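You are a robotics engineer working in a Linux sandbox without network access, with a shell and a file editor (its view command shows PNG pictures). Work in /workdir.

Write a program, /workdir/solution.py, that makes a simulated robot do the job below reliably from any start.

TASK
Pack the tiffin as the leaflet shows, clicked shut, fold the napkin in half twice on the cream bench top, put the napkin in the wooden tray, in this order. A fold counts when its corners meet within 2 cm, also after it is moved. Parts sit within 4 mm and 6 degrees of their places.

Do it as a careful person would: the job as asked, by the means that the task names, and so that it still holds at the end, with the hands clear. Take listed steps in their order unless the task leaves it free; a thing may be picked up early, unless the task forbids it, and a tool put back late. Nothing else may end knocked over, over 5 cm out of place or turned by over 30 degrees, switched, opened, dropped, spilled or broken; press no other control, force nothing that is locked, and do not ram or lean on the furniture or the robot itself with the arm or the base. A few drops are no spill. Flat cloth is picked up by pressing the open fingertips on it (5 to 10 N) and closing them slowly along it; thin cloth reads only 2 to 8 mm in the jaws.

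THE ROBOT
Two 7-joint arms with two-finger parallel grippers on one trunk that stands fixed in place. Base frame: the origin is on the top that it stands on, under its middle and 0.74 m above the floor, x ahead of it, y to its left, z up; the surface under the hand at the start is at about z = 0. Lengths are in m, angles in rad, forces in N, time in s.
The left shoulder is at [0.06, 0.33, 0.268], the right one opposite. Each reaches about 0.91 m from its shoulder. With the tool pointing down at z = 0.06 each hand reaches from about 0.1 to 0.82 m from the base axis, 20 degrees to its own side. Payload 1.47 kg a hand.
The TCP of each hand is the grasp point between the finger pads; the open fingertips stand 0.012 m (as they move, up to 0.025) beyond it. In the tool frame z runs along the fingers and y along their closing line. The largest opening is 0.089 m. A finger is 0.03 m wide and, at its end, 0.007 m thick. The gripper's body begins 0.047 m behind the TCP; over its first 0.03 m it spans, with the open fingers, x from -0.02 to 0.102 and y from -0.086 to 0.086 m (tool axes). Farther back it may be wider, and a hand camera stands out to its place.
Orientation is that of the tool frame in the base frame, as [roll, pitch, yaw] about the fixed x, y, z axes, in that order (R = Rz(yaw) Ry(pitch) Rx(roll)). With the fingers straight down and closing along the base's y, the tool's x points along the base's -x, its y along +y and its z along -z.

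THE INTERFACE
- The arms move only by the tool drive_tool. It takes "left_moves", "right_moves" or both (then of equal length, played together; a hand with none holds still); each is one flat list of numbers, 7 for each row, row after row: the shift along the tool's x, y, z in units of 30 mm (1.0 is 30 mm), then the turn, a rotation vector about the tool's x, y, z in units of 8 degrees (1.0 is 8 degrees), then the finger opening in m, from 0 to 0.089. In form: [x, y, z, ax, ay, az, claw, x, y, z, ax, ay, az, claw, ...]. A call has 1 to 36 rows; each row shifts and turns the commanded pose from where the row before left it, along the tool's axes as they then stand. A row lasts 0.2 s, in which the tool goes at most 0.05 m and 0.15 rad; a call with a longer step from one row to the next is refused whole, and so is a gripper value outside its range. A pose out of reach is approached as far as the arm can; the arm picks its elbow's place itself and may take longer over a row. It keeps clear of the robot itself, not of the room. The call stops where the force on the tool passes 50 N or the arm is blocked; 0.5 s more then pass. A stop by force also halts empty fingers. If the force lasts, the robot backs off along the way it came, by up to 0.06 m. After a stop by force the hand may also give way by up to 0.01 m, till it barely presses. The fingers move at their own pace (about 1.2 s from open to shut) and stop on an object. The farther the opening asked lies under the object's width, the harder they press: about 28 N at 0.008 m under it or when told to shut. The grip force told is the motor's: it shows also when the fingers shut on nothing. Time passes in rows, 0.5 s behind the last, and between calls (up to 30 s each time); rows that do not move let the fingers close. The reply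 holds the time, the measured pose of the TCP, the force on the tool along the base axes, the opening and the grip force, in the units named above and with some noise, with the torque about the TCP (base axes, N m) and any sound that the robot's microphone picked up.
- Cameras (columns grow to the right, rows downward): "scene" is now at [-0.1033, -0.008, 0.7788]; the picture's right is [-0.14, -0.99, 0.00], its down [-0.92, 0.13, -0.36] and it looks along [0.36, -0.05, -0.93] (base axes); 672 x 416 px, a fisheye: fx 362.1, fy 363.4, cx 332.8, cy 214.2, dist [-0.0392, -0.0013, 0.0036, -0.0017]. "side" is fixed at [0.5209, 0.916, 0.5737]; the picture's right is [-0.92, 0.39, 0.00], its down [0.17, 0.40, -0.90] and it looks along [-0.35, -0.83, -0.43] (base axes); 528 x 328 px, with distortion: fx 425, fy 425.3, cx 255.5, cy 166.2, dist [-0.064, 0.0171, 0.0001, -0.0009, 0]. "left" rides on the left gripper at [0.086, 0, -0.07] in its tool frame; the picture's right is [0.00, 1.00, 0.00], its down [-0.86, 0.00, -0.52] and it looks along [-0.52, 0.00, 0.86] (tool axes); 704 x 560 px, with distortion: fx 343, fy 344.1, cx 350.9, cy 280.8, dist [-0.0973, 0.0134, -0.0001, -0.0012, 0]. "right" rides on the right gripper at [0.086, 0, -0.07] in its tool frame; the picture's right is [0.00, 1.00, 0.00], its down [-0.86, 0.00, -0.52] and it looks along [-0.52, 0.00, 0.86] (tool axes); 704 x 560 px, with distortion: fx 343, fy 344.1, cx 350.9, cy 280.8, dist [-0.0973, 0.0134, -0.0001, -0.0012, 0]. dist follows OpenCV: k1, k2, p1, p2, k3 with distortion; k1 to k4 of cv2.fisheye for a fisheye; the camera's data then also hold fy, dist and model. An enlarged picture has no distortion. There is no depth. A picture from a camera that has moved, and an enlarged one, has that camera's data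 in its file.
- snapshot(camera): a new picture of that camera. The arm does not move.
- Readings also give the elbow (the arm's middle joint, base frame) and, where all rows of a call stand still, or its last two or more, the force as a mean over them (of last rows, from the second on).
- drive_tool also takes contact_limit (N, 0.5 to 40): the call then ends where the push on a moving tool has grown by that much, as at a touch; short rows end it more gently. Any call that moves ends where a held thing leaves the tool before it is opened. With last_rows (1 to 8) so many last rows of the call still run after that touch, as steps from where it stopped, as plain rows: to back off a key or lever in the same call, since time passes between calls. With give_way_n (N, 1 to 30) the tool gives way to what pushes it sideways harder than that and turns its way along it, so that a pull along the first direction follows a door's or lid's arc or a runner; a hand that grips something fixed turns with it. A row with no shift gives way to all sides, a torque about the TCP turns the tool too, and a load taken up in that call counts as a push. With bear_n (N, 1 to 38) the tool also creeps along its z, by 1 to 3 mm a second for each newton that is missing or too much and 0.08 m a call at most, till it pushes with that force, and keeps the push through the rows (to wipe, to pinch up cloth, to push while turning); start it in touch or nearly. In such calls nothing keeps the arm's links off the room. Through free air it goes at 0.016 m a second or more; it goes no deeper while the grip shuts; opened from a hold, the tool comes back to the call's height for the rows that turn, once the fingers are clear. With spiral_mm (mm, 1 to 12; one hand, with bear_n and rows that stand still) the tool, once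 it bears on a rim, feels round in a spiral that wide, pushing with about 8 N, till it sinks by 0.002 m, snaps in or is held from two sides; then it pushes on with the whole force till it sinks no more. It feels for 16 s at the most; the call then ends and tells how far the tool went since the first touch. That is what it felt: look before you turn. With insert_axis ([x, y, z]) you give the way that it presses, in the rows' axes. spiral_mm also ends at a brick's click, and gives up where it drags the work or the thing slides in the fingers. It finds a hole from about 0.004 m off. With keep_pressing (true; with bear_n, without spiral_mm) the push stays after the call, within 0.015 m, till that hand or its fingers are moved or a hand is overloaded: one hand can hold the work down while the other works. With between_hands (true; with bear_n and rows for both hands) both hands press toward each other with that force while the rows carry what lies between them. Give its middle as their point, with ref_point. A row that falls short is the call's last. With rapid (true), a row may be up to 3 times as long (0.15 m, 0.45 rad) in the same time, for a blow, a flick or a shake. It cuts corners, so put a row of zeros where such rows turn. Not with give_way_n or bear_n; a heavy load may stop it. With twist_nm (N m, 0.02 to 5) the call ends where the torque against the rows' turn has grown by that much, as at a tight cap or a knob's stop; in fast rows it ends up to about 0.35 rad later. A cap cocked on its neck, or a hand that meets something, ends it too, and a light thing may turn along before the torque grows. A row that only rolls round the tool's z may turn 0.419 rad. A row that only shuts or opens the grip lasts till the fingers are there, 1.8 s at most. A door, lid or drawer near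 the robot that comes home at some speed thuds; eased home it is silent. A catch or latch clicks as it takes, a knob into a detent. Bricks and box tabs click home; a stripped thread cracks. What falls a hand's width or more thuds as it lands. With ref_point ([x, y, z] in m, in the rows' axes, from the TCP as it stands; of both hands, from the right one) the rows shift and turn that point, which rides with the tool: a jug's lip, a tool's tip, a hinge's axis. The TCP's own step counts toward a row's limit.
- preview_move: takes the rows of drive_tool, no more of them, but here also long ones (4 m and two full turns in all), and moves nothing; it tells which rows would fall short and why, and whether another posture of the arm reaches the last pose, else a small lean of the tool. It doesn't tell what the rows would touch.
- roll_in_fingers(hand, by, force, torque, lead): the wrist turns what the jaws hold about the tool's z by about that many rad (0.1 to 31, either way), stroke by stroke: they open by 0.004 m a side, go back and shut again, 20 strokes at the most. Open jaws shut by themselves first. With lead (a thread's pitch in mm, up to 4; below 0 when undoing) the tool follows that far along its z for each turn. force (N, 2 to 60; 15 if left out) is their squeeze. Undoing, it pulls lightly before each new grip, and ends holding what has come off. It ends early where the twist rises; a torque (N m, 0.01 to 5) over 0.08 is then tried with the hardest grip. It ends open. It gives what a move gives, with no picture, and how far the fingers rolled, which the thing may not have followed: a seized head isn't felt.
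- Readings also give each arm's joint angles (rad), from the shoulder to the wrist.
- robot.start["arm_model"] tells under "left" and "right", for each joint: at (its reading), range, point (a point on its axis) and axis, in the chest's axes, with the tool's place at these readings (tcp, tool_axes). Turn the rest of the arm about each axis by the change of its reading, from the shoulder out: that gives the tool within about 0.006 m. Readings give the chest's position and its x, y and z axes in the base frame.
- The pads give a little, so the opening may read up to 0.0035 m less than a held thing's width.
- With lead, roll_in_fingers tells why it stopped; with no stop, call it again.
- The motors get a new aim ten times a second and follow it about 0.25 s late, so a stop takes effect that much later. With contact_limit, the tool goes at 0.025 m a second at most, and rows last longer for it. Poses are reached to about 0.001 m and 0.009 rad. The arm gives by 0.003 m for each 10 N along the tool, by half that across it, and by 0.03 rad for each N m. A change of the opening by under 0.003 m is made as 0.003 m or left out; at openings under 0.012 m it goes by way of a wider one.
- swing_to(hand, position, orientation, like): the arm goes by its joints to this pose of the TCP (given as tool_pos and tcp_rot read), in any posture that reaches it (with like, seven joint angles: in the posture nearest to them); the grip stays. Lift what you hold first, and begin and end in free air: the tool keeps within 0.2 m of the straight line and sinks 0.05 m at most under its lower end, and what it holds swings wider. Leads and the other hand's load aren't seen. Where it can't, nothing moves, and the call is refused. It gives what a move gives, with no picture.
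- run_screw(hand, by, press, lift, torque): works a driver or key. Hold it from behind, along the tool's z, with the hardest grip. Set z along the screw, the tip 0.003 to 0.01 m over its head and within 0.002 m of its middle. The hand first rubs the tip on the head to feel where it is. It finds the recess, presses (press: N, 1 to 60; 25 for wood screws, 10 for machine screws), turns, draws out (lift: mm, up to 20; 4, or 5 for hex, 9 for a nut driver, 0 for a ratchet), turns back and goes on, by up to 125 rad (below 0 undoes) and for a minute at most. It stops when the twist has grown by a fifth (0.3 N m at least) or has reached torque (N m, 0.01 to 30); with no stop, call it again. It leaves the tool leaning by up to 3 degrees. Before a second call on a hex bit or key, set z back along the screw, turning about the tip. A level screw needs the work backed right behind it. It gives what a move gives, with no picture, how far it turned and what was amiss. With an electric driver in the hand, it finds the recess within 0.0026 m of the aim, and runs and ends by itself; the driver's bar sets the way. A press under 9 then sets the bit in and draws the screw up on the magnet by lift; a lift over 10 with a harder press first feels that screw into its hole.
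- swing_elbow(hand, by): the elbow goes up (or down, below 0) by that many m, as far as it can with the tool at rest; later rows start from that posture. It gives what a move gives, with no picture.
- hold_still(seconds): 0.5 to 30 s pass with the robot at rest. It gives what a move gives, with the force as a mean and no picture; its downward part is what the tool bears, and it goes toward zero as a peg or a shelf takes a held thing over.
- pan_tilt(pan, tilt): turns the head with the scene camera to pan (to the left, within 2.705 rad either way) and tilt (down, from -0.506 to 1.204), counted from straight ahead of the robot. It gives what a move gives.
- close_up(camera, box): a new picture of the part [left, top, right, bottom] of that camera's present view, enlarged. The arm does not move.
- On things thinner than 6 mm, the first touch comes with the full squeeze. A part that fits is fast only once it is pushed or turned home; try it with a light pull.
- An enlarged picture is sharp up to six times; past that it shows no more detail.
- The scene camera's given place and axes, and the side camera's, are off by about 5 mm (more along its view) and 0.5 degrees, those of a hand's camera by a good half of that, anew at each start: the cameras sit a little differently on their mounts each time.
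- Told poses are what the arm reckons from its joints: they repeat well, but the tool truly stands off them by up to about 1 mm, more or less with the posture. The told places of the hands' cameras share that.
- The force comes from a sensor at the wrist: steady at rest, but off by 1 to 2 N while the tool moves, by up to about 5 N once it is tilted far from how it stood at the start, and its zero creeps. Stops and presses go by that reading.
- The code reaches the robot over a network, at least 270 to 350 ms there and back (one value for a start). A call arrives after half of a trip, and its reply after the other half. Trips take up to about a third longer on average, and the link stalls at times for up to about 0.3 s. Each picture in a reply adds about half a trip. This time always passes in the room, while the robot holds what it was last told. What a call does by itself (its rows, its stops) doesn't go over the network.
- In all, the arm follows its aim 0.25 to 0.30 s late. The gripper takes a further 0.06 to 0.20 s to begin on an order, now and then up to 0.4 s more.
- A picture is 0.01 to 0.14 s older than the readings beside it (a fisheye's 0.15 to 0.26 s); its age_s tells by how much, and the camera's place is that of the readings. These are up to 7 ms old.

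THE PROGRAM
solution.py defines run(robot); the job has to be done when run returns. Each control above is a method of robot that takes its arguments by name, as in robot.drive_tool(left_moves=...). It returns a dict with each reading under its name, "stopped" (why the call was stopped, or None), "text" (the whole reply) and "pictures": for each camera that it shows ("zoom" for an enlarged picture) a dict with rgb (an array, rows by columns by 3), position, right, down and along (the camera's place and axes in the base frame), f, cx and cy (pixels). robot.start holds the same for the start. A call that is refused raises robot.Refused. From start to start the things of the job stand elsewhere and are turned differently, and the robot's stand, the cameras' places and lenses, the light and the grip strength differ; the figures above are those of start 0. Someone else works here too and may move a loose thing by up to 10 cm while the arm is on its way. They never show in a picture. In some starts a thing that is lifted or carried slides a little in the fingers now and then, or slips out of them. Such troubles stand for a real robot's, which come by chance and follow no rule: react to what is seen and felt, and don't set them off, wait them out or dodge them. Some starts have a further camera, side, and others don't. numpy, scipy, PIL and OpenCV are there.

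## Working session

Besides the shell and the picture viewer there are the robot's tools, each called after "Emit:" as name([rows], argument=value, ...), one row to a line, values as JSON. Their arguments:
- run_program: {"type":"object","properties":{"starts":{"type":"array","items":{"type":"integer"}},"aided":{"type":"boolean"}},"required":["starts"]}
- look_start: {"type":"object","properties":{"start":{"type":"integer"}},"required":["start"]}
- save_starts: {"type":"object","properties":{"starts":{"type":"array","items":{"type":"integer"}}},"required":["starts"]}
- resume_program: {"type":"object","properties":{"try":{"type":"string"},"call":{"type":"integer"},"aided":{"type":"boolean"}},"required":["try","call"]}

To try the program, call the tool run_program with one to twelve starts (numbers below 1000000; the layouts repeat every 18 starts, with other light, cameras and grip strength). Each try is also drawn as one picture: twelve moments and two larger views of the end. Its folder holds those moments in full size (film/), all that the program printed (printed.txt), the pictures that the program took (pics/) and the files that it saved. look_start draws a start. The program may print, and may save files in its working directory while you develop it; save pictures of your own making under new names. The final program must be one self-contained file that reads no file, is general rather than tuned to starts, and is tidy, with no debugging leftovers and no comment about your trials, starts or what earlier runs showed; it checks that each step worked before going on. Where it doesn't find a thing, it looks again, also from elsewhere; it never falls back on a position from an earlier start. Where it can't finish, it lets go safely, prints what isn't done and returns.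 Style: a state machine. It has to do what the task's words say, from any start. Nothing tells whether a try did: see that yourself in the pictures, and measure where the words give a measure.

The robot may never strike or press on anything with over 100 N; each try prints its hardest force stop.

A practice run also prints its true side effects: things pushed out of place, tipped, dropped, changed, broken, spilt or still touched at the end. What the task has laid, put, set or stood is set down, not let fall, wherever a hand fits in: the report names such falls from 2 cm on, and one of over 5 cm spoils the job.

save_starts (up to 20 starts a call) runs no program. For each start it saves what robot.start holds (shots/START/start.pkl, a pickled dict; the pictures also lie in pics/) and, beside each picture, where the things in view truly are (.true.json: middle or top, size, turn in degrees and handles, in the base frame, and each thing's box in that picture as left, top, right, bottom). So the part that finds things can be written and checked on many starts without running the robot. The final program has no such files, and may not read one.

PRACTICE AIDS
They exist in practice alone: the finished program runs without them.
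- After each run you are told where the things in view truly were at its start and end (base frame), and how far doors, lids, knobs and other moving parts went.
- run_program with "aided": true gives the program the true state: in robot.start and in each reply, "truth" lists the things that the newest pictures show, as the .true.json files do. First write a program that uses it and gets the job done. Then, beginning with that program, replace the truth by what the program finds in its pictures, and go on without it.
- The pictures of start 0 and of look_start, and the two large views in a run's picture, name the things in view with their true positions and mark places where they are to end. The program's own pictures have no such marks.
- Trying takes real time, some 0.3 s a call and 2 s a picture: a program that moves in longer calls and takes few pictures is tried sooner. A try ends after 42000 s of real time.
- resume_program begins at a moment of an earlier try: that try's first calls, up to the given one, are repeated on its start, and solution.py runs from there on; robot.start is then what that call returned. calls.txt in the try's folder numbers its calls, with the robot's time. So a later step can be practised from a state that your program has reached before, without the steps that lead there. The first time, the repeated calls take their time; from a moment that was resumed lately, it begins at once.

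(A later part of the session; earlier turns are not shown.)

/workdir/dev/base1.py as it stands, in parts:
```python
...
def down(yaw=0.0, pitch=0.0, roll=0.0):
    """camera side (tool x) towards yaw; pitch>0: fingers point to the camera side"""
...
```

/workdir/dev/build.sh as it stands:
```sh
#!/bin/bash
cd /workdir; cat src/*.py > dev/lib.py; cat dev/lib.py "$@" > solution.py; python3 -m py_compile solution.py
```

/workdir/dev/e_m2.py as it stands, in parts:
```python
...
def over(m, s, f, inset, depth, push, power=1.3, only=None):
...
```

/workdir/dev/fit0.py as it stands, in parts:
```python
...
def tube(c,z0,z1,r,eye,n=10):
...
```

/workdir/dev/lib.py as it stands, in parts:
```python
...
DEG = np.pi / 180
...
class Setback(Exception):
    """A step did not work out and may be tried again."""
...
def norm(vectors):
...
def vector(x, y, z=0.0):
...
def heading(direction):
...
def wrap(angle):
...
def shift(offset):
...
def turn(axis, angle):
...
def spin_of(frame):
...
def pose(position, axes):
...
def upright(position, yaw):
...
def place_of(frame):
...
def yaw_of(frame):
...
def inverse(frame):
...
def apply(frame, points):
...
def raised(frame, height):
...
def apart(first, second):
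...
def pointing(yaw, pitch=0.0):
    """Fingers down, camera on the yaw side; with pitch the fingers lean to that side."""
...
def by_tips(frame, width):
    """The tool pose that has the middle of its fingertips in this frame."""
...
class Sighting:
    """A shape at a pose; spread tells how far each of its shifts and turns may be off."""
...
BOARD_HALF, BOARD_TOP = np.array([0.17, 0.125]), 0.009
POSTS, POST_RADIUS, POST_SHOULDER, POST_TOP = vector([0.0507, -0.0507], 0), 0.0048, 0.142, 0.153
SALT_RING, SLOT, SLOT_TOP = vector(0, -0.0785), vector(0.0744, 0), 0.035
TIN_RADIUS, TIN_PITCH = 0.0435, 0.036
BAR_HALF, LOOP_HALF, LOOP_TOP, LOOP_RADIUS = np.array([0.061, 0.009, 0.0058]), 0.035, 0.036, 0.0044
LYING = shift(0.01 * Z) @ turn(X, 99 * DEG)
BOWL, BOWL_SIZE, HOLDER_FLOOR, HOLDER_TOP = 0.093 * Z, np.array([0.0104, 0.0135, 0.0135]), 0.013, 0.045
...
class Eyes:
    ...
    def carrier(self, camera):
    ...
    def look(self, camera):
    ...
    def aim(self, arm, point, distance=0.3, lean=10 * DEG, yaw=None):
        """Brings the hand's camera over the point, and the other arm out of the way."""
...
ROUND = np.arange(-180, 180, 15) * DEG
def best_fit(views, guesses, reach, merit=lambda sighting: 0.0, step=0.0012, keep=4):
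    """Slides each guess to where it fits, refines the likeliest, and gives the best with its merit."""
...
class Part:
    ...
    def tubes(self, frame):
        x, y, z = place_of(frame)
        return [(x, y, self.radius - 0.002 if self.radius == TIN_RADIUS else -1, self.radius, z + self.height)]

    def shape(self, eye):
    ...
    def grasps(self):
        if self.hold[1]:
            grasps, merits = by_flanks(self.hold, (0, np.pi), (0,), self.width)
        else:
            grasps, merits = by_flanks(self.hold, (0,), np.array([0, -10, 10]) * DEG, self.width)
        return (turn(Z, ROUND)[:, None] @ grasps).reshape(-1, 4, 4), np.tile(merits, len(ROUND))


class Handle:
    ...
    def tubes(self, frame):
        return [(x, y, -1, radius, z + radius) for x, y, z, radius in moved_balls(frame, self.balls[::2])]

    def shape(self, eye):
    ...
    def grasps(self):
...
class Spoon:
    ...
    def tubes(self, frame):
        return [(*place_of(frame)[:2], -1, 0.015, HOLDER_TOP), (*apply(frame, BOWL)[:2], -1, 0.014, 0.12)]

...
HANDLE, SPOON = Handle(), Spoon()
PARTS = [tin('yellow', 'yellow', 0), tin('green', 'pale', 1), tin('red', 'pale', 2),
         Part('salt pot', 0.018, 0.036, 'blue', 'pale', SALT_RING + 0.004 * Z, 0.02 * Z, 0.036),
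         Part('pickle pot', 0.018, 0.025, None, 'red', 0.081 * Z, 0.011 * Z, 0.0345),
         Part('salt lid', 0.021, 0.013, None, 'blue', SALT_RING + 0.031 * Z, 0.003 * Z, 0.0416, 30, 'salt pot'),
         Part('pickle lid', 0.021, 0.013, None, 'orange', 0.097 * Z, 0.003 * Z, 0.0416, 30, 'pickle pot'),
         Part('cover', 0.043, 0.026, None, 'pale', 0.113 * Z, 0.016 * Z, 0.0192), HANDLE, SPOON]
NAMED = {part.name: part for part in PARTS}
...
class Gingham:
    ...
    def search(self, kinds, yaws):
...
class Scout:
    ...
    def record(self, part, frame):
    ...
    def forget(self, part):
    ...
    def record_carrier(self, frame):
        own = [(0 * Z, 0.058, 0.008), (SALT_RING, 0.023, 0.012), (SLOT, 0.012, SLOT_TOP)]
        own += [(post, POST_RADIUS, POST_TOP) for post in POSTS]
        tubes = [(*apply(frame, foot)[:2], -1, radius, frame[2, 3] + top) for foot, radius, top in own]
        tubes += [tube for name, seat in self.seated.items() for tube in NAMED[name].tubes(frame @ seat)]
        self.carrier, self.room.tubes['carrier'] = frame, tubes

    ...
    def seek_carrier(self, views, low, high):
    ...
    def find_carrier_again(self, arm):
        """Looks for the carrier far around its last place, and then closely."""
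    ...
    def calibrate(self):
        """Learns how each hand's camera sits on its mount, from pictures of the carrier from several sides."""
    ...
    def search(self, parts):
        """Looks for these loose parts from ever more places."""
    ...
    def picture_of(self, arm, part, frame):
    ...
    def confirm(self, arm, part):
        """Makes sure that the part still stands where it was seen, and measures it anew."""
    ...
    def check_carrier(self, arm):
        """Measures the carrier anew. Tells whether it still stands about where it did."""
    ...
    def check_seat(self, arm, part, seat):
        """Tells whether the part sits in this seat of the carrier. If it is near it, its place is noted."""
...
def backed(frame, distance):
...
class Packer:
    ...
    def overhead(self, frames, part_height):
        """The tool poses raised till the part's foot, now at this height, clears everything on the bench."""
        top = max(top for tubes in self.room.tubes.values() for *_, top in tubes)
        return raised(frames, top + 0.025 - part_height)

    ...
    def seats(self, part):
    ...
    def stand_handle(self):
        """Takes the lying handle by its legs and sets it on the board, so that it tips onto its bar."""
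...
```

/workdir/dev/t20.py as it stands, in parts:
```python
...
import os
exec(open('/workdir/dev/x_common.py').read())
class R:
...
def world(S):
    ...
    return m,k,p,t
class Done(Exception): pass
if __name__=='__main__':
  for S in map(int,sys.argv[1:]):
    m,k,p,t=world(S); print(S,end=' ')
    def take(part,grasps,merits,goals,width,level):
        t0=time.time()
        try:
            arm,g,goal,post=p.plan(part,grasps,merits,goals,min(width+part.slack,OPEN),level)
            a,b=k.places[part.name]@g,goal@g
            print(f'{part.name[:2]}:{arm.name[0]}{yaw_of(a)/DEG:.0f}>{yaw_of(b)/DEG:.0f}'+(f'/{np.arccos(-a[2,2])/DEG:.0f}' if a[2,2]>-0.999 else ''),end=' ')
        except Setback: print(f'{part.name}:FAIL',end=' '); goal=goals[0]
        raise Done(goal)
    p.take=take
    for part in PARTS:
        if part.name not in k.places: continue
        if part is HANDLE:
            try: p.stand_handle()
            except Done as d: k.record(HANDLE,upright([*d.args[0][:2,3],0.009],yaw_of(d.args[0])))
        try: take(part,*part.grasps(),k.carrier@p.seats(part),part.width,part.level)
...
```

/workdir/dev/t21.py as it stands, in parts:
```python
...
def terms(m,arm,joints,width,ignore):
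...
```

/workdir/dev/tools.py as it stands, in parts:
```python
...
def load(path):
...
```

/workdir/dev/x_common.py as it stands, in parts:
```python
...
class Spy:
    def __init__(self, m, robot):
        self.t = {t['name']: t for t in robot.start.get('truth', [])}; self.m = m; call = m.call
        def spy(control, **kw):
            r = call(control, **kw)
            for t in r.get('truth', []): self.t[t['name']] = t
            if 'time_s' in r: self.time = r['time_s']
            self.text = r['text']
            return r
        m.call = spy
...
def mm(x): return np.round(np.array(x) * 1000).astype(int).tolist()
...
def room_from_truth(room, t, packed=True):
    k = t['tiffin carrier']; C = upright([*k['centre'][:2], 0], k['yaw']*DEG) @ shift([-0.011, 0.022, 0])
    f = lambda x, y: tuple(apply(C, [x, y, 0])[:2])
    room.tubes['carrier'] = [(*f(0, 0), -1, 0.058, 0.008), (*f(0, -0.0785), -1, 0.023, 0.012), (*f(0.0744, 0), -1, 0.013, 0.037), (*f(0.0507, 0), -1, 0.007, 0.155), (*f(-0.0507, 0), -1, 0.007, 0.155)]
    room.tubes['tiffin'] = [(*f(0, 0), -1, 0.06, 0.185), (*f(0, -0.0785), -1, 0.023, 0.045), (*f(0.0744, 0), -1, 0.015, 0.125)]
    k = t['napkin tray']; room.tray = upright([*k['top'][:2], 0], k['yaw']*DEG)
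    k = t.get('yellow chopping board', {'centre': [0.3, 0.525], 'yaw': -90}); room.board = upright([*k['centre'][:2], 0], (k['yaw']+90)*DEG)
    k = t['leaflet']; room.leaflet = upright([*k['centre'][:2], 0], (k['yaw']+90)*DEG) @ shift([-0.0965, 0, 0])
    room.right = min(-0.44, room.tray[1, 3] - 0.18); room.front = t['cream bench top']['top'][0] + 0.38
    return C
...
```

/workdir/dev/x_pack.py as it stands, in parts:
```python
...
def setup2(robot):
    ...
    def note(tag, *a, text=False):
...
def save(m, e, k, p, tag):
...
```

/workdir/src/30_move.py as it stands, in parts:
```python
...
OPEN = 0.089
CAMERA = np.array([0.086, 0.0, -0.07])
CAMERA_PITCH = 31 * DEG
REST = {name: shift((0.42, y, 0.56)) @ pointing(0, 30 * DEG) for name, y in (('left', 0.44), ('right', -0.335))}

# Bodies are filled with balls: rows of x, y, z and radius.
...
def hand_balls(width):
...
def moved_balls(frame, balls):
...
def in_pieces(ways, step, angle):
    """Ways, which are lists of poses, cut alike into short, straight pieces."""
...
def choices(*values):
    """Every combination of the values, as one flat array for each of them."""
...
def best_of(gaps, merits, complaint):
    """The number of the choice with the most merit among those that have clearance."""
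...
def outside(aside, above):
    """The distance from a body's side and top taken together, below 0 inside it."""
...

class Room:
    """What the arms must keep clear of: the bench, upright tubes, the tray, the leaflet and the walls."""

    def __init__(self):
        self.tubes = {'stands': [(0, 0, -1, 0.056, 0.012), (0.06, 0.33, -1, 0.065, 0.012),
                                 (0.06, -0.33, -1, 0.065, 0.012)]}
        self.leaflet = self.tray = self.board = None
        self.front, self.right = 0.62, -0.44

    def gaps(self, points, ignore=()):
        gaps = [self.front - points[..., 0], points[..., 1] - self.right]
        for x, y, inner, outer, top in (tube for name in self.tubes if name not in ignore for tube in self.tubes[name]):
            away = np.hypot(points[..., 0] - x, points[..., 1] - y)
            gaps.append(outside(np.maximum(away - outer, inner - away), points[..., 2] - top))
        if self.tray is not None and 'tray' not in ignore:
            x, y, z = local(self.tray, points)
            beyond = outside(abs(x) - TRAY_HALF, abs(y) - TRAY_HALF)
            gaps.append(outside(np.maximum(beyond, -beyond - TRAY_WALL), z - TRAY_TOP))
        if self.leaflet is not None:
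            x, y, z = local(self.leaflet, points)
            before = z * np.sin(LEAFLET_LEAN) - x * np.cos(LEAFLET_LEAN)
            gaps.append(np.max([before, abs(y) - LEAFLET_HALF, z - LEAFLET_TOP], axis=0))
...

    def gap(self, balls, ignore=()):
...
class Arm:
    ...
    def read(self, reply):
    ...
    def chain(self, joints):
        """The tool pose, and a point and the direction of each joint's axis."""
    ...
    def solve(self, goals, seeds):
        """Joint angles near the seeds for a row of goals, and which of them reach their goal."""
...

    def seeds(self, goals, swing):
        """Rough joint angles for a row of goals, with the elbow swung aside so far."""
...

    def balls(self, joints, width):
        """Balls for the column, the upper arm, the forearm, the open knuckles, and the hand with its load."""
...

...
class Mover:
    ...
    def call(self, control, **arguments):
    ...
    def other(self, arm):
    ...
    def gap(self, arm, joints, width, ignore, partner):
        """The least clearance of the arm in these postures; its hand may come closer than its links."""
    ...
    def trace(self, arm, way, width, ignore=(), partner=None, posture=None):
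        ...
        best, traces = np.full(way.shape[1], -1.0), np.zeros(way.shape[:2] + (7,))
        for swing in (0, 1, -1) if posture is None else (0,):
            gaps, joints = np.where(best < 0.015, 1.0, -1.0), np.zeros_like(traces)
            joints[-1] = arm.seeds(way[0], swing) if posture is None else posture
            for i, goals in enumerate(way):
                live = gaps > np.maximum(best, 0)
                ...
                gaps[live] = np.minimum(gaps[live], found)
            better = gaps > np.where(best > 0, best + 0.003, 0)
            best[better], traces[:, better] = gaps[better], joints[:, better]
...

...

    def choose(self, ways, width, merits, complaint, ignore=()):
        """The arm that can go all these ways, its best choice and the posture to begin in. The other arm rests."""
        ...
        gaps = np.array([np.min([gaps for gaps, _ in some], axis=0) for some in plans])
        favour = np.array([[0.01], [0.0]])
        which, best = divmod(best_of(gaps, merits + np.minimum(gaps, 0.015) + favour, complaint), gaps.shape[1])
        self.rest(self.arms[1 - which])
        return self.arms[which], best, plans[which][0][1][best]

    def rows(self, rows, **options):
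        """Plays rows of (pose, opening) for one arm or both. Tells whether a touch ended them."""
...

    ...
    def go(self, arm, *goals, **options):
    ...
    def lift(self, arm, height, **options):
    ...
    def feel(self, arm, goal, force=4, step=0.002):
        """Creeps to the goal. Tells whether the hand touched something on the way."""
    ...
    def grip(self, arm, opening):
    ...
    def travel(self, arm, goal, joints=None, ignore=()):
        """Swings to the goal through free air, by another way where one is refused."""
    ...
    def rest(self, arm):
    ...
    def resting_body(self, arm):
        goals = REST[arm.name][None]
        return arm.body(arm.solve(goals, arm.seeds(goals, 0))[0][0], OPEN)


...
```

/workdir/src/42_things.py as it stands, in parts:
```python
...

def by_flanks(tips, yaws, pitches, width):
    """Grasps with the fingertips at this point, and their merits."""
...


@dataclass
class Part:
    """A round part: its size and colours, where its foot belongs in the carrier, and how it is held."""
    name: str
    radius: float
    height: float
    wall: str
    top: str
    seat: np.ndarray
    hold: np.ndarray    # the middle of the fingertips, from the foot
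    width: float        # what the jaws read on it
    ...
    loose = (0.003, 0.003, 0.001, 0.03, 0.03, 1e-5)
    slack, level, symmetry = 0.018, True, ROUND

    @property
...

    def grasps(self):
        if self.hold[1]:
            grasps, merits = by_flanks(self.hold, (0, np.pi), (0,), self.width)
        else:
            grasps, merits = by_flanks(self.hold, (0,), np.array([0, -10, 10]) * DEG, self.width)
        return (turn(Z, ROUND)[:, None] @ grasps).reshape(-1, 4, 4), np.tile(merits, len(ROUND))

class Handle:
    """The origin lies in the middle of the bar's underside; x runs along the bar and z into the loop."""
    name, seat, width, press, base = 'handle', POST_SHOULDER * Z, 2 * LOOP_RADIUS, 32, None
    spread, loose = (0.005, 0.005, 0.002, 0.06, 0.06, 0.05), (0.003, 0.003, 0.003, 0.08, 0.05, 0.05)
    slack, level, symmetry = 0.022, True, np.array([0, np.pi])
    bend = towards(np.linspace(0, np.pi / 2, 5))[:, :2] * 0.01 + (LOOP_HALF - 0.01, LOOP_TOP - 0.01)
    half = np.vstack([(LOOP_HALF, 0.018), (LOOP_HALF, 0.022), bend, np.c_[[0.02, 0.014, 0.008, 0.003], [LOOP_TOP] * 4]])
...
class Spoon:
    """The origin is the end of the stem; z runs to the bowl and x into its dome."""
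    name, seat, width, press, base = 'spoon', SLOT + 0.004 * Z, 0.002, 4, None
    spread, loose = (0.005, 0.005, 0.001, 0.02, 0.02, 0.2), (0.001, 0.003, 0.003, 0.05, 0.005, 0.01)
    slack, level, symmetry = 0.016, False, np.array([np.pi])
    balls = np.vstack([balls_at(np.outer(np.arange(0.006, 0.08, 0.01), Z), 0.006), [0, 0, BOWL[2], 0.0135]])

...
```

```bash
cd /workdir && python3 - <<'E'
s=open('src/30_move.py').read()
old=s[s.index("    def seeds(self"):s.index("    def balls(self")]
new='''    def seeds(self, goals, swing=0, twist=0):
        """Rough joint angles for a row of goals, with the elbow swung aside or the wrist twisted over."""
        wrists = apply(goals, -0.2 * Z) - self.shoulder
        near = (norm(wrists[:, :2]) < 0.27)[:, None]
        if twist:
            seeds = np.where(near, [0, 0, 0, 2.6, 2.6 * twist, -0.5, 0], [0, 0.3, 0, 2.0, 2.8 * twist, -1.1, 0])
        else:
            seeds = np.where(near, [0, -0.5, 0.9 * swing, 2.6, 0, 1.1, 0], [0, 0, 0.6 * swing, 2.0, 0, 1.1, 0])
        seeds[:, 0] = self.sense * heading(wrists) - seeds[:, 2]
        seeds[:, 6] = np.clip(self.sense * yaw_of(inverse(self.chain(seeds)[0]) @ goals), -2.8, 2.8)
        return seeds

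'''
s=s.replace(old,new)
old=s[s.index("        for swing in (0, 1, -1) if posture"):s.index("            for i, goals in enumerate(way):")]
new='''        cramped = (norm(apply(way, -0.2 * Z)[..., :2] - arm.shoulder[:2]) < 0.25).any(0)
        for swing, twist in POSTURES[:5 if posture is None else 1]:
            gaps, joints = np.where((best < 0.015) & (cramped | (not twist)), 1.0, -1.0), np.zeros_like(traces)
            joints[-1] = arm.seeds(way[0], swing, twist) if posture is None else posture
'''
s=s.replace(old,new)
s=s.replace("better = gaps > np.where(best > 0, best + 0.003, 0)","better = gaps > np.where(best > 0, best + 0.003 + 0.005 * abs(twist), 0)")
s=s.replace("CAMERA_PITCH = 31 * DEG\n","CAMERA_PITCH = 31 * DEG\nPOSTURES = (0, 0), (1, 0), (-1, 0), (0, 1), (0, -1)\n")
s=s.replace('''        favour = np.array([[0.01], [0.0]])
        which, best = divmod(best_of(gaps, merits + np.minimum(gaps, 0.015) + favour, complaint), gaps.shape[1])
''','''        strain = np.array([sum(abs(postures[:, 4]) for _, postures in some) for some in plans])
        merits = merits + np.minimum(gaps, 0.015) - 0.003 * strain + [[0.01], [0]]
        which, best = divmod(best_of(gaps, merits, complaint), gaps.shape[1])
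''')
s=s.replace("arm.seeds(goals, 0))[0][0]","arm.seeds(goals))[0][0]")
# tubes with a bottom
s=s.replace('''        self.tubes = {'stands': [(0, 0, -1, 0.056, 0.012), (0.06, 0.33, -1, 0.065, 0.012),
                                 (0.06, -0.33, -1, 0.065, 0.012)]}''','''        self.tubes = {'stands': [tube((0, 0, 0.012), 0.056), tube((0.06, 0.33, 0.012), 0.065),
                                 tube((0.06, -0.33, 0.012), 0.065)]}''')
s=s.replace('''        for x, y, inner, outer, top in (tube for name in self.tubes if name not in ignore for tube in self.tubes[name]):
            away = np.hypot(points[..., 0] - x, points[..., 1] - y)
            gaps.append(outside(np.maximum(away - outer, inner - away), points[..., 2] - top))
''','''        for x, y, top, outer, inner, foot in sum((self.tubes[name] for name in self.tubes if name not in ignore), []):
            away, z = np.hypot(points[..., 0] - x, points[..., 1] - y), points[..., 2]
            gaps.append(outside(np.maximum(away - outer, inner - away), np.maximum(z - top, foot - z)))
''')
s=s.replace('''class Room:''','''def tube(top, outer, inner=-1, height=9):
    """An upright tube by the middle of its top, its radii and its height."""
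    return *top, outer, inner, top[2] - height


class Room:''')
open('src/30_move.py','w').write(s)
s=open('src/42_things.py').read()
s=s.replace('''        x, y, z = place_of(frame)
        return [(x, y, self.radius - 0.002 if self.radius == TIN_RADIUS else -1, self.radius, z + self.height)]''','''        hollow = self.radius - 0.002 if self.radius == TIN_RADIUS else -1
        return [tube(apply(frame, self.height * Z), self.radius, hollow)]''')
s=s.replace('''        return [(x, y, -1, radius, z + radius) for x, y, z, radius in moved_balls(frame, self.balls[::2])]''','''        return [tube(ball[:3] + ball[3] * Z, ball[3], height=0.03)
                for ball in moved_balls(frame, self.balls[[0, 2, 4, 7, 9, 11, 13, 16, 19, 22, 25, 28, 31]])]''')
s=s.replace('''        return [(*place_of(frame)[:2], -1, 0.015, HOLDER_TOP), (*apply(frame, BOWL)[:2], -1, 0.014, 0.12)]''','''        return [tube(apply(frame, 0.032 * Z), 0.015), tube(apply(frame, BOWL + 0.014 * Z), 0.014)]''')
s=s.replace("np.array([0, -10, 10]) * DEG","np.array([0, -10, 10, -20]) * DEG")
open('src/42_things.py','w').write(s)
s=open('src/50_scout.py').read()
s=s.replace('''        own = [(0 * Z, 0.058, 0.008), (SALT_RING, 0.023, 0.012), (SLOT, 0.012, SLOT_TOP)]
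        own += [(post, POST_RADIUS, POST_TOP) for post in POSTS]
        tubes = [(*apply(frame, foot)[:2], -1, radius, frame[2, 3] + top) for foot, radius, top in own]
        tubes += [tube for name, seat in self.seated.items() for tube in NAMED[name].tubes(frame @ seat)]
        self.carrier, self.room.tubes['carrier'] = frame, tubes''','''        own = [(0.008 * Z, 0.058), (SALT_RING + 0.012 * Z, 0.023), (SLOT + SLOT_TOP * Z, 0.012)]
        own += [(post + POST_TOP * Z, POST_RADIUS) for post in POSTS]
        self.carrier, self.room.tubes['carrier'] = frame, [tube(apply(frame, top), radius) for top, radius in own]
        for name, seat in self.seated.items():
            self.room.tubes['carrier'] += NAMED[name].tubes(frame @ seat)''')
open('src/50_scout.py','w').write(s)
s=open('src/55_pack.py').read()
s=s.replace("top = max(top for tubes in self.room.tubes.values() for *_, top in tubes)","top = max(some[2] for tubes in self.room.tubes.values() for some in tubes)")
open('src/55_pack.py','w').write(s)
s=open('dev/x_common.py').read()
import re
a=s.index("    room.tubes['carrier'] ="); b=s.index("    k = t['napkin tray']")
s=s[:a]+'''    T = lambda x, y, r, z: tube((*f(x, y), z), r)
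    room.tubes['carrier'] = [T(0, 0, 0.058, 0.008), T(0, -0.0785, 0.023, 0.012), T(0.0744, 0, 0.013, 0.037), T(0.0507, 0, 0.007, 0.155), T(-0.0507, 0, 0.007, 0.155)]
    room.tubes['tiffin'] = [T(0, 0, 0.06, 0.185), T(0, -0.0785, 0.023, 0.045), T(0.0744, 0, 0.015, 0.125)]
'''+s[b:]
open('dev/x_common.py','w').write(s)
E
dev/build.sh && cd dev && python3 -c "
from lib import *; print(len(HANDLE.balls), HANDLE.loop.round(3).tolist())"; time (python3 t20.py 0 1 2 3 4 5 6 7 8 > /tmp/a.txt 2>&1 & python3 t20.py 9 10 11 12 13 14 15 16 17 > /tmp/b.txt 2>&1; wait); cat /tmp/a.txt /tmp/b.txt | cut -d' ' -f1,5-
```

```text
34 [[0.035, 0.0, 0.018], [0.035, 0.0, 0.022], [0.035, 0.0, 0.026], [0.034, 0.0, 0.03], [0.032, 0.0, 0.033], [0.029, 0.0, 0.035], [0.025, 0.0, 0.036], [0.02, 0.0, 0.036], [0.014, 0.0, 0.036], [0.008, 0.0, 0.036], [0.003, 0.0, 0.036], [-0.003, 0.0, 0.036], [-0.008, 0.0, 0.036], [-0.014, 0.0, 0.036], [-0.02, 0.0, 0.036], [-0.025, 0.0, 0.036], [-0.029, 0.0, 0.035], [-0.032, 0.0, 0.033], [-0.034, 0.0, 0.03], [-0.035, 0.0, 0.026], [-0.035, 0.0, 0.022], [-0.035, 0.0, 0.018]]
0 sa:l-105>-107/10 pi:l-0>-2/10 sa:l-120>-122 pi:l0>-2 co:l0>-2 ha:l152>150/9 ha:l-120>-47 spoon:FAIL 
1 sa:l-45>164/10 pi:l45>44/10 sa:l-135>-166 pi:r30>29 co:l0>-1 ha:l38>58/9 ha:l-32>-91 spoon:FAIL 
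2 sa:l75>59 pi:l30>29 sa:l-30>-91/10 pi:l0>-1 co:l0>-1 handle:FAIL ha:l0>-31 spoon:FAIL 
3 sa:l0>19 pi:l-30>-26 sa:l-30>-131/10 pi:l-15>-11 co:l0>4 ha:l176>-180/15 ha:l90>109 spoon:FAIL 
4 sa:l-0>-5/10 pi:l15>10/10 sa:l-45>-50 pi:r0>-5 co:l0>-5 handle:FAIL ha:l0>55 spoon:FAIL 
5 sa:l-90>-149/20 pi:l150>136 sa:l30>1/10 pi:l15>-44 co:l0>1 handle:FAIL ha:l0>76 spoon:FAIL 
6 sa:l-30>-5/10 pi:l-15>-20/10 sa:l45>40 pi:l0>-5 co:l0>-5 ha:l12>30/15 ha:l-60>-65 spoon:FAIL 
7 sa:l75>84 pi:l30>24 sa:l-75>-81/10 pi:l0>-6 co:l0>-6 handle:FAIL ha:l0>-6 spoon:FAIL 
8 sa:l-90>-93 pi:l30>27 sa:l60>57/10 pi:l45>27 co:l0>-3 handle:FAIL ha:l0>-3 spoon:FAIL 
9 sa:l75>64 pi:l-30>-26 sa:l-30>-86/10 pi:l60>34 co:l0>4 ha:l145>150/15 ha:l60>-26 spoon:FAIL 
10 sa:l-45>-70/10 pi:l-0>5/10 sa:l-90>-85 pi:r0>5 co:l0>5 handle:FAIL ha:l1>-10 spoon:FAIL 
11 sa:l-45>-67/10 pi:l-0>-7/10 sa:l-90>-97 pi:r0>-7 co:l0>-7 handle:FAIL ha:l0>-7 spoon:FAIL 
12 sa:l-30>-60/10 pi:l-0>-0/10 sa:l-75>-75 pi:r0>0 co:l0>0 handle:FAIL ha:l0>-0 spoon:FAIL 
13 sa:l90>90 pi:l30>30 sa:l-30>-60/10 pi:l0>0 co:l0>0 handle:FAIL ha:l0>-0 spoon:FAIL 
14 sa:l-45>-6 pi:l30>39 sa:l45>9/10 pi:l15>24 co:l0>-6 ha:l161>-180/15 ha:l90>84 spoon:FAIL 
15 sa:l-30>-21 pi:l30>24 sa:l-75>-66/20 pi:l0>-51 co:l0>-6 handle:FAIL ha:l0>69 spoon:FAIL 
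16 sa:l75>66 pi:l0>6 sa:l-30>-84/10 pi:l15>-39 co:l0>6 handle:FAIL ha:l0>-24 spoon:FAIL 
17 sa:l30>-12/10 pi:l30>33 sa:l45>3/10 pi:l15>18 co:l0>3 handle:FAIL ha:l0>78 spoon:FAIL 
real	1m46.290s
user	3m19.521s
sys	0m1.552s
```

```bash
cd /workdir/dev && cat > t23.py <<'E'
from t21 import *
def along(m,arm,way,width,ignore):
    way=in_pieces([way],0.08,0.5)[0]; best=(-9,'')
    for sw,tw in POSTURES:
        j=arm.seeds(way[0][None],sw,tw); worst=(9,'')
        for n,g in enumerate(way):
            j,ok=arm.solve(g[None],j); T=terms(m,arm,j[0],width,ignore); k=min(T,key=T.get)
            worst=min(worst,(T[k],f'{k}@{n}/{len(way)}') if ok[0] else (-1+n*0.01,f'ik@{n}/{len(way)}'))
            if not ok[0]: break
        best=max(best,worst)
    return f'{best[1]}' + (f'({best[0]*1000:.0f})' if best[0]>-0.5 else '') if best[0]<0 else f'ok{best[0]*1000:.0f}'
which=sys.argv[1]
for S in map(int,sys.argv[2:]):
    m,k,p,t=world(S); print(S,round(yaw_of(k.carrier)/DEG),end=' ')
    def take(part,grasps,merits,goals,width,level):
        op=min(width+part.slack,OPEN)-0.008; place=k.places[part.name]
        for g in grasps[[0,4] if part is SPOON else [0]]:
            pick,put=place@g,goals[0]@g
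            print('| pick',*[along(m,a,[backed(pick,0.1),pick,p.overhead(pick,place[2,3])],op,[part.name]) for a in m.arms],end=' ')
            if part is SPOON: print('put',*[along(m,a,[p.overhead(put,goals[0,2,3]),put,backed(put,0.06)],op,[part.name]) for a in m.arms],end=' ')
        raise Done()
    p.take=take
    for part in PARTS:
        try:
            if part is HANDLE and which=='h': p.stand_handle()
            if part is SPOON and which=='s': take(part,*part.grasps(),k.carrier@p.seats(part),part.width,part.level)
        except Done: pass
        k.forget(part); k.seated[part.name]=shift(part.seat); k.record_carrier(k.carrier)
    print()
E
python3 t23.py s $(seq 0 17) & python3 t23.py h $(seq 0 17) > /tmp/b.txt; wait; cat /tmp/b.txt
```

```text
0 -47 | pick ok47 partner@4/6(-33) put hand@2/5(-2) hand@2/5(-2) | pick own@4/6(-29) ik@0/6 put partner@4/5(-16) own@4/5(-16) 
1 -91 | pick fore@2/6(-20) partner@4/6(-27) put hand@2/5(-2) hand@2/5(-2) | pick ok29 ik@0/6 put mast@4/5(-22) mast@4/5(-22) 
2 -31 | pick ik@1/6 ik@2/6 put hand@2/5(-2) ik@0/5 | pick ok76 ik@0/6 put hand@2/5(-2) hand@2/5(-2) 
3 -71 | pick ik@1/6 ik@2/6 put hand@4/5(-35) ik@0/5 | pick ok76 ik@0/6 put hand@2/5(-2) hand@2/5(-2) 
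4 55 | pick fore@2/6(-15) partner@4/6(-25) put ik@3/5 partner@4/5(-88) | pick ok28 ik@0/6 put hand@2/5(-2) hand@2/5(-2) 
5 -104 | pick ik@1/6 ik@2/6 put hand@2/5(-2) hand@2/5(-2) | pick ok76 ik@0/6 put own@4/5(-63) partner@2/5(-57) 
6 115 | pick ok39 partner@4/6(-38) put partner@4/5(-25) hand@2/5(-2) | pick ik@5/6 ik@0/6 put hand@2/5(-2) hand@2/5(-2) 
7 174 | pick ik@1/6 ik@2/6 put hand@2/5(-2) hand@2/5(-2) | pick ok76 ik@0/6 put hand@2/5(-2) ik@0/5 
8 177 | pick ik@2/6 ik@2/6 put hand@2/5(-2) hand@2/5(-2) | pick ok76 ik@0/6 put hand@2/5(-2) ik@0/5 
9 -26 | pick ik@1/6 ik@2/6 put hand@2/5(-2) ik@0/5 | pick ok76 ik@0/6 put hand@2/5(-2) hand@2/5(-2) 
10 -10 | pick fore@2/6(-12) partner@4/6(-27) put hand@2/5(-2) ik@0/5 | pick ok24 ik@0/6 put hand@2/5(-2) hand@2/5(-2) 
11 -7 | pick fore@2/6(-14) partner@4/6(-25) put hand@2/5(-2) ik@0/5 | pick ok28 ik@0/6 put hand@2/5(-2) hand@2/5(-2) 
12 0 | pick fore@2/6(-15) partner@4/6(-25) put hand@2/5(-2) ik@0/5 | pick ok28 ik@0/6 put hand@2/5(-2) hand@2/5(-2) 
13 0 | pick ik@1/6 ik@2/6 put hand@2/5(-2) ik@0/5 | pick ok76 ik@0/6 put hand@2/5(-2) hand@2/5(-2) 
14 -96 | pick ik@1/6 ik@2/6 put hand@4/5(-18) hand@4/5(-18) | pick ok76 ik@0/6 put hand@2/5(-2) partner@2/5(-33) 
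15 69 | pick ik@1/6 ik@2/6 put ik@2/5 ik@0/5 | pick ok76 ik@0/6 put hand@4/5(-38) ik@0/5 
16 -24 | pick ik@1/6 ik@2/6 put hand@2/5(-2) ik@0/5 | pick ok76 ik@0/6 put hand@2/5(-2) hand@2/5(-2) 
17 -102 | pick own@0/6(-96) ik@1/6 put hand@4/5(-29) hand@4/5(-29) | pick ok76 ik@0/6 put ik@2/5 partner@2/5(-98) 
0 -47 | pick ok22 partner@1/6(-73) 
1 -91 | pick ok6 partner@5/6(-42) 
2 -31 | pick hand@2/6(-18) ik@0/6 
3 -71 | pick ik@5/6 ik@0/6 
4 55 | pick ik@0/6 partner@5/6(-52) 
5 -104 | pick hand@2/6(-19) ik@0/6 
6 115 | pick ik@1/6 partner@5/6(-28) 
7 174 | pick own@5/6(-26) ik@0/6 
8 177 | pick ik@0/6 ik@2/6 
9 -26 | pick ik@1/6 ik@0/6 
10 -10 | pick ik@1/6 partner@4/6(-47) 
11 -7 | pick ik@1/6 partner@4/6(-42) 
12 0 | pick ik@1/6 partner@2/6(-89) 
13 0 | pick hand@2/6(-12) ik@0/6 
14 -96 | pick ik@5/6 ik@0/6 
15 69 | pick ik@1/6 ik@0/6 
16 -24 | pick hand@2/6(-19) ik@0/6 
17 -102 | pick ik@2/6 ik@0/6 
```

```bash
cd /workdir && python3 - <<'E'
s=open('src/42_things.py').read()
a=s.index("def by_flanks"); b=s.index("@dataclass\nclass Part")
s=s[:a]+'''@dataclass
class Hold:
    """Ways to hold a part: tool poses in its frame with their merits, and what the jaws read on it."""
    grasps: np.ndarray
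    merits: np.ndarray
    width: float
    slack: float = 0.018


'''+s[b:]
s=s.replace("    hold: np.ndarray    # the middle of the fingertips, from the foot","    tips: np.ndarray    # the middle of the fingertips that hold it")
s=s.replace("    slack, level, symmetry = 0.018, True, ROUND\n","    symmetry, beside = ROUND, None\n")
a=s.index("    def grasps(self):\n        if self.hold[1]"); b=s.index("class Handle")
s=s[:a]+'''    def hold(self):
        """A tin by its rim, the others across their middle."""
        sides, pitches = ((0, np.pi), (0,)) if self.tips[1] else ((0,), (0, -10, 10, -20))
        yaw, side, pitch = choices(ROUND, sides, np.array(pitches) * DEG)
        grasps = turn(Z, yaw) @ shift(self.tips) @ pointing(side, pitch)
        return Hold(by_tips(grasps, self.width), -0.03 * abs(pitch), self.width)


'''+s[b:]
s=s.replace("name, seat, width, press, base = 'handle', POST_SHOULDER * Z, 2 * LOOP_RADIUS, 32, None","name, seat, press, base = 'handle', POST_SHOULDER * Z, 32, None")
s=s.replace("    slack, level, symmetry = 0.022, True, np.array([0, np.pi])\n","    symmetry, beside = np.array([0, np.pi]), None\n")
s=s.replace('''    def grasps(self):
        return by_flanks(0.013 * Z, (0, np.pi), (0,), self.width)
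''','''    def hold(self):
        """Standing, by the top of its loop, with the fingertips just over the bar."""
        grasps = shift(0.013 * Z) @ pointing(self.symmetry)
        return Hold(by_tips(grasps, 2 * LOOP_RADIUS), np.zeros(2), 2 * LOOP_RADIUS, 0.022)

    def by_end(self):
        """Lying, by one end of its bar."""
        end, side, lean = choices((1, -1), (0, np.pi), np.arange(-45, 46, 15) * DEG)
        tips = vector(end * 0.056, 0.0095 * abs(np.sin(lean)) - 0.0045, BAR_HALF[2])
        grasps = shift(tips) @ turn(X, -np.pi / 2) @ pointing(side, lean)
        return Hold(by_tips(grasps, 2 * BAR_HALF[2]), -0.015 * abs(lean), 2 * BAR_HALF[2], 0.016)

    def by_legs(self):
        """Lying, across both legs of its loop, with the camera on the loop's side."""
        pitch, width = np.array([90, 84]) * DEG, 2 * (LOOP_HALF + LOOP_RADIUS)
        grasps = shift(0.028 * Z) @ pointing(-np.pi / 2, pitch) @ shift(0.004 * Z)
        return Hold(by_tips(grasps, width), np.array([0, -0.005]), width, OPEN - width)
''')
s=s.replace("name, seat, width, press, base = 'spoon', SLOT + 0.004 * Z, 0.002, 4, None","name, seat, press, base = 'spoon', SLOT + 0.004 * Z, 4, None")
s=s.replace("    slack, level, symmetry = 0.016, False, np.array([np.pi])\n","    symmetry, beside = np.array([np.pi]), vector(-0.025, 0, 0.042)\n")
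s=s.replace('''    def grasps(self):
        yaw, pitch = choices((np.pi / 2, -np.pi / 2), np.array([55, 45, 65, 75]) * DEG)
        return (by_tips(shift(0.06 * Z) @ pointing(yaw, pitch) @ shift(0.009 * Z), self.width),
                -0.01 * abs(pitch - 55 * DEG))
''','''    def hold(self):
        """By the flats of its stem, from the side."""
        yaw, pitch = choices((np.pi / 2, -np.pi / 2), np.array([55, 45, 65]) * DEG)
        grasps = shift(0.057 * Z) @ pointing(yaw, pitch) @ shift(0.009 * Z)
        return Hold(by_tips(grasps, 0), -0.01 * abs(pitch - 55 * DEG), 0.002, 0.016)
''')
open('src/42_things.py','w').write(s)
E
cat > src/55_pack.py <<'E'


# ------------------------------------------------------ packing the tiffin

def backed(frame, distance):
    return frame @ shift(-distance * Z)


@dataclass
class Errand:
    """A part to be brought to one of some poses: swung to a place beside that pose, or else carried level."""
    part: object
    hold: Hold
    goals: np.ndarray
    beside: np.ndarray = None

    @property
    def level(self):
        return self.beside is None


class Packer:
    """Picks the parts up and seats them."""

    def __init__(self, mover, eyes, scout):
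        self.mover, self.eyes, self.scout, self.room = mover, eyes, scout, mover.room
        self.held = None
        self.tried = {}

    def overhead(self, frames):
        """The part's poses raised till it clears everything on the bench."""
        top = max(some[2] for tubes in self.room.tubes.values() for some in tubes)
        return raised(frames, top + 0.025 - frames[..., 2, 3])

    def lifted(self, errand, place):
        return self.overhead(place) if errand.level else raised(place, 0.05)

    def approach(self, errand, goals):
        """The part's last poses on the way to the goals."""
        if errand.level:
            return [self.overhead(goals), goals]
        return [goals @ shift(errand.beside), goals @ shift(errand.beside * Z), goals]

    def plan(self, errand):
        """The arm, the grasp and the posture to begin in; None if there is no way."""
        hold, place, ignore = errand.hold, self.scout.places[errand.part.name], [errand.part.name]
        picks, puts = place @ hold.grasps, errand.goals[:, None] @ hold.grasps
        gaps = [self.room.gap(moved_balls(frames, hand_balls(hold.width + slack)), ignore)
                for frames, slack in ((picks, hold.slack), (puts, 0.01))]
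        merits = hold.merits + sum(np.where(gap > 0, np.minimum(gap, 0.012), -np.inf) for gap in gaps)
        merits = merits - 0.002 * abs(wrap(yaw_of(puts) - yaw_of(picks))) - 0.0005 * abs(yaw_of(picks))
        ranked = np.argsort(-merits, axis=None)[:np.isfinite(merits).sum()]
        for first in range(0, min(len(ranked), 1500), 300):
            goal, grasp = np.divmod(ranked[first:first + 300], len(picks))
            ways = [[backed(picks[grasp], 0.08), picks[grasp], self.lifted(errand, place) @ hold.grasps[grasp]],
                    [frames @ hold.grasps[grasp] for frames in self.approach(errand, errand.goals[goal])]
                    + [backed(puts[goal, grasp], 0.05)]]
            choice = self.mover.choose([sum(ways, [])] if errand.level else ways, hold.width + 0.008,
                                       merits[goal, grasp], ignore)
            if choice:
                return choice[0], hold.grasps[grasp[choice[1]]], choice[2]
        return None

    def take(self, errand, plan=None):
        """Picks the part up in a way that suits the errand. Gives the arm."""
        mover, scout, part, width = self.mover, self.scout, errand.part, errand.hold.width
        plan = plan or self.plan(errand)
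        if not plan:
            raise Setback(f'the hands find no way to move the {part.name}')
        arm, grasp, posture = plan
        self.note('plan', arm.name, round(yaw_of(scout.places[part.name] @ grasp) / DEG), np.round(posture, 1))
        mover.rest(mover.other(arm))
        mover.travel(arm, backed(scout.places[part.name] @ grasp, 0.08), posture)
        mover.grip(arm, width + errand.hold.slack)
        mover.go(arm, backed(scout.confirm(arm, part) @ grasp, 0.04), step=0.02)
        place = scout.confirm(arm, part)
        mover.go(arm, backed(place @ grasp, 0.04))
        mover.feel(arm, place @ grasp, 5, 0.004)
        if apart(arm.pose, place @ grasp) > 0.005:
            raise Setback(f'the fingers met something on the way to the {part.name}')
        mover.grip(arm, max(width - 0.009, 0))
        self.note('grip', arm.width, np.round(1000 * (place_of(arm.pose) - place_of(place @ grasp)), 1), np.round(arm.force, 1))
        if not max(width - 0.004, 0.001) < arm.width < width + 0.003:
            raise Setback(f'the fingers did not get the {part.name}')
        self.grasp(arm, part, place)
        scout.forget(part)
        mover.lift(arm, 0.02, step=0.007)
        mover.go(arm, self.lifted(errand, place) @ inverse(self.held), step=0.02)
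        return arm

    def grasp(self, arm, part, frame):
        self.held = inverse(arm.pose) @ frame
        arm.load = moved_balls(self.held, part.balls)

    def measure_held(self, arm, part):
        """Sees how the part sits in the fingers now."""
        frame = arm.pose @ self.held
        view = self.scout.picture_of(arm, part, frame)
        sighting, merit = best_fit([view], [Sighting(part.shape, frame, part.loose, held=True)], 0.004, step=0.001)
        self.note('held', np.round(1000 * (place_of(sighting.pose) - place_of(frame)), 1), np.round(spin_of(sighting.pose @ inverse(frame)) / DEG, 1), round(float(merit), 2))
        if merit > 0.3:
            self.grasp(arm, part, sighting.pose)

    def carry(self, arm, errand):
        """Brings the held part near the first goal that the arm can follow down. Gives its number."""
        way = [frames @ inverse(self.held) for frames in self.approach(errand, errand.goals)]
        load, arm.load = arm.load, arm.load[:0]
        gaps, postures = self.mover.plan(arm, [arm.aim] * errand.level + way, arm.width + 0.008,
                                         posture=arm.joints if errand.level else None)
        arm.load = load
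        merits = np.minimum(gaps, 0.012) - 0.002 * abs(wrap(yaw_of(way[0]) - yaw_of(arm.aim)))
        best = best_of(gaps, merits, f'the arm cannot bring the {errand.part.name} there')
        if errand.level:
            self.mover.go(arm, way[0][best], step=0.03)
        else:
            self.mover.travel(arm, way[0][best], postures[best])
        return best

    def let_go(self, arm):
        self.mover.grip(arm, min(max(arm.width + 0.01, 0.012), OPEN))
        arm.load, self.held = arm.load[:0], None
        self.mover.go(arm, backed(arm.aim, 0.05), step=0.015)

    def set_down(self, errand, plan=None):
        """Moves the part to one of the errand's goals on the board. Gives that pose."""
        arm = self.take(errand, plan)
        goal = errand.goals[self.carry(arm, errand)]
        self.measure_held(arm, errand.part)
        self.mover.go(arm, raised(goal, 0.015) @ inverse(self.held), step=0.015)
        self.mover.feel(arm, raised(goal, -0.004) @ inverse(self.held), 3)
        self.note('down', mm(place_of(arm.pose @ self.held) - place_of(goal)))
        self.let_go(arm)
        return goal

    def on_board(self, yaws):
        x, y, yaw = choices((0.03, -0.03, 0.09), (-0.05, 0.03), yaws)
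        return self.room.board @ upright(vector(x, y, BOARD_TOP), yaw)

    def stand_handle(self):
        """Sets the lying handle on the board so steeply that it tips onto its bar."""
        lean = shift(0.004 * Z) @ turn(X, 25 * DEG)
        errand = Errand(HANDLE, HANDLE.by_legs(), self.on_board(ROUND[::2]) @ lean, vector(0, 0.02, 0.04))
        plan = self.plan(errand)
        if not plan:
            lying = self.on_board(np.arange(0, 181, 30) * DEG) @ LYING
            self.scout.record(HANDLE, self.set_down(Errand(HANDLE, HANDLE.by_end(), lying, 0.04 * Y)))
        self.scout.record(HANDLE, self.set_down(errand, plan) @ inverse(lean))

    def seats(self, part):
        middle = part.seat.copy()
        if part.base:
            middle[:2] = self.scout.seated[part.base][:2, 3]
        return upright(middle, part.symmetry)

    def errand(self, part):
        return Errand(part, part.hold(), self.scout.carrier @ self.seats(part), part.beside)

    def line_up(self, arm, part):
        """Brings the held part over its seat, as both are seen now. Gives the seat."""
        mover, scout = self.mover, self.scout
        for _ in range(3):
            errand = self.errand(part)
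            seat = self.tried[part.name] = self.seats(part)[self.carry(arm, errand)]
            if errand.level:
                mover.go(arm, arm.aim @ shift(-0.04 * X))
            if scout.check_carrier(arm):
                self.measure_held(arm, part)
                way = self.approach(errand, scout.carrier @ seat)[:-1]
                mover.go(arm, *[frame @ inverse(self.held) for frame in way], step=0.015)
                return seat
            mover.lift(arm, 0.1)
            scout.seek_carrier([self.eyes.look(arm.name)], *(place_of(scout.carrier) + side for side in (-0.2, 0.2)))
        raise Setback('the carrier is not to be seen')

    def press_home(self, arm, part, goal):
        """Lowers the tool to the goal, feels for the fit if the part lands on a rim, and presses."""
        mover = self.mover
        if not mover.feel(arm, raised(goal, 0.014), 6, 0.005):
            mover.feel(arm, raised(goal, -0.004), 4)
        high = arm.pose[2, 3] - goal[2, 3]
        self.note('touch', round(high * 1000, 1), np.round(arm.force, 1))
        if high > 0.04:
            raise Setback(f'the {part.name} met something on its way down')
        press = {'bear_n': part.press, 'insert_axis': (-arm.aim[2, :3]).tolist()}
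        if high > 0.0025:
            mover.rows({arm: [(arm.aim, arm.opening)] * 3}, spiral_mm=4, **press)
            self.note('spiral', mm(place_of(arm.pose) - place_of(goal)), text=True)
        mover.rows({arm: [(arm.aim, arm.opening)] * 8}, **press)
        self.note('pressed', np.round(1000 * (place_of(arm.pose) - place_of(goal)), 1), np.round(arm.force, 1), mover.heard)
        return arm.pose[2, 3] - goal[2, 3] < 0.003

    def pack(self, part):
        """Takes the part to its seat, and sees that it sits there."""
        mover, scout = self.mover, self.scout
        if part.name not in scout.places and part.name in self.tried:
            scout.find_carrier_again(mover.left)
            if scout.check_seat(mover.left, part, self.tried[part.name]):
                return
        if part.name not in scout.places:
            scout.search([part])
        if part is HANDLE and scout.places[part.name][2, 2] < 0.9:
            self.stand_handle()
        arm = self.take(self.errand(part))
        seat = self.line_up(arm, part)
        home = self.press_home(arm, part, scout.carrier @ seat @ inverse(self.held))
        self.let_go(arm)
        mover.go(arm, self.overhead(arm.aim))
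        if not (scout.check_seat(arm, part, seat) and home):
            raise Setback(f'the {part.name} does not sit in its place')
E
python3 - <<'E'
s=open('/workdir/src/30_move.py').read()
old=s[s.index("    def choose(self"):s.index("    def rows(self")]
new='''    def choose(self, ways, width, merits, ignore=()):
        """The arm that can go all these ways while the other rests, its best choice and the posture to begin in."""
        plans = [[self.plan(arm, way, width, ignore, self.resting_body(self.other(arm))) for way in ways]
                 for arm in self.arms]
        gaps = np.array([np.min([gaps for gaps, _ in some], axis=0) for some in plans])
        if not (gaps > 0).any():
            return None
        strain = np.array([sum(abs(postures[:, 4]) for _, postures in some) for some in plans])
        merits = merits + np.minimum(gaps, 0.015) - 0.003 * strain + [[0.01], [0]]
        which, best = divmod(np.where(gaps > 0, merits, -np.inf).argmax(), gaps.shape[1])
        return self.arms[which], best, plans[which][0][1][best]

'''
open('/workdir/src/30_move.py','w').write(s.replace(old,new))
s=open('/workdir/dev/t20.py').read()
s=s[:s.index("class Done")]+'''
if __name__=='__main__':
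  for S in map(int,sys.argv[1:]):
    m,k,p,t=world(S); print(S,end=' ')
    def show(errand,plan=None):
        plan=plan or p.plan(errand); part=errand.part
        if not plan: print(f'{part.name}:FAIL',end=' '); return errand.goals[0]
        arm,g,post=plan; a=k.places[part.name]@g
        print(f'{part.name[:2]}:{arm.name[0]}{yaw_of(a)/DEG:.0f}'+(f'/{np.arccos(-a[2,2])/DEG:.0f}' if a[2,2]>-0.999 else '')+'F'*int(abs(post[4])>1.6),end=' ')
        return errand.goals[len(errand.goals)//2*(len(errand.goals)>30)]
    p.set_down=show
    for part in PARTS:
        if part is HANDLE: p.stand_handle()
        if part in (HANDLE,SPOON) or os.environ.get('ALL'): show(p.errand(part))
        k.forget(part); k.seated[part.name]=shift(part.seat); k.record_carrier(k.carrier)
    print(flush=True)
'''
open('/workdir/dev/t20.py','w').write(s)
E
dev/build.sh && cd dev; time (python3 t20.py 0 1 2 3 4 5 6 7 8 > /tmp/a.txt 2>&1 & python3 t20.py 9 10 11 12 13 14 15 16 17 > /tmp/b.txt 2>&1; wait); cat /tmp/a.txt /tmp/b.txt
```

```text
0 ha:l152/9F ha:l0 sp:l90/55 
1 ha:l38/9F ha:l-2 spoon:FAIL 
2 ha:l-20/9 ha:l-90/9 ha:l0 sp:l-90/55 
3 ha:l176/9F ha:l0 sp:l-90/55 
4 ha:l-26/17 ha:l-90/9 ha:l0 sp:l-90/55 
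5 ha:l-37/9 ha:l-90/9 ha:l0 spoon:FAIL 
6 ha:l12/9F ha:l0 sp:r90/65F 
7 ha:l117/17 ha:l-90/9 ha:l0 sp:l-90/55 
8 ha:l-36/17F ha:l-90/9 ha:l0 sp:l-88/65 
9 ha:l145/15F ha:l0 sp:l-92/55 
10 ha:r33/17 ha:l-89/9 ha:l1 sp:l-89/55 
11 ha:l23/17 ha:l-90/9 ha:l0 sp:l-90/55 
12 ha:l-5/17 ha:l-90/9 ha:l0 sp:l-90/55 
13 ha:l68/17 ha:l-90/9 ha:l0 sp:l-90/55 
14 ha:l161/15 ha:l0 sp:l-90/55 
15 ha:l-79/17F ha:l-90/9 ha:l0 spoon:FAIL 
16 ha:l-106/17 ha:l-90/9 ha:l0 sp:l-90/55 
17 ha:l136/9F ha:l-90/9 ha:l0 spoon:FAIL 
real	0m16.488s
user	0m29.701s
sys	0m0.631s
```

```bash
cd /workdir && python3 - <<'E'
s=open('dev/x_common.py').read()
s=s.replace("            r = call(control, **kw)\n","            self.n += 1; r = call(control, **kw)\n").replace("self.m = m; call = m.call","self.m = m; call = m.call; self.n = 0")
open('dev/x_common.py','w').write(s)
E
cat > dev/e_pack.py <<'E'

def attempt(m, p, note, name, job, tries=3):
    for i in range(tries):
        try:
            m.heard = ''; job(i); return True
        except Setback as why:
            note('SETBACK', name, why, m.heard); print('SETBACK', name, why)
            try:
                for arm in m.arms:
                    if len(arm.load) or arm.width < 0.08: p.let_go(arm)
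                    if arm.pose[2, 3] < 0.2: m.lift(arm, 0.1)
            except Setback as why: note('recover', why)
    return False
def run(robot):
    m, s, e, k, p, note = setup2(robot)
    try:
        jobs = [('survey', k.survey), ('calibrate', lambda i: k.calibrate()), ('search', lambda i: k.search(PARTS[::-1]))]
        jobs += [(part.name, lambda i, part=part: p.pack(part)) for part in PARTS]
        for name, job in jobs:
            if not attempt(m, p, note, name, job, 2 if name in ('handle', 'spoon') else 3): break
            note('DONE', name, 'call', s.n); save(m, e, k, p, name.replace(' ', '_'))
    except Exception: print(traceback.format_exc()[-500:])
E
dev/build.sh dev/x_common.py dev/x_pack.py dev/e_pack.py
```

```text
(no output)
```

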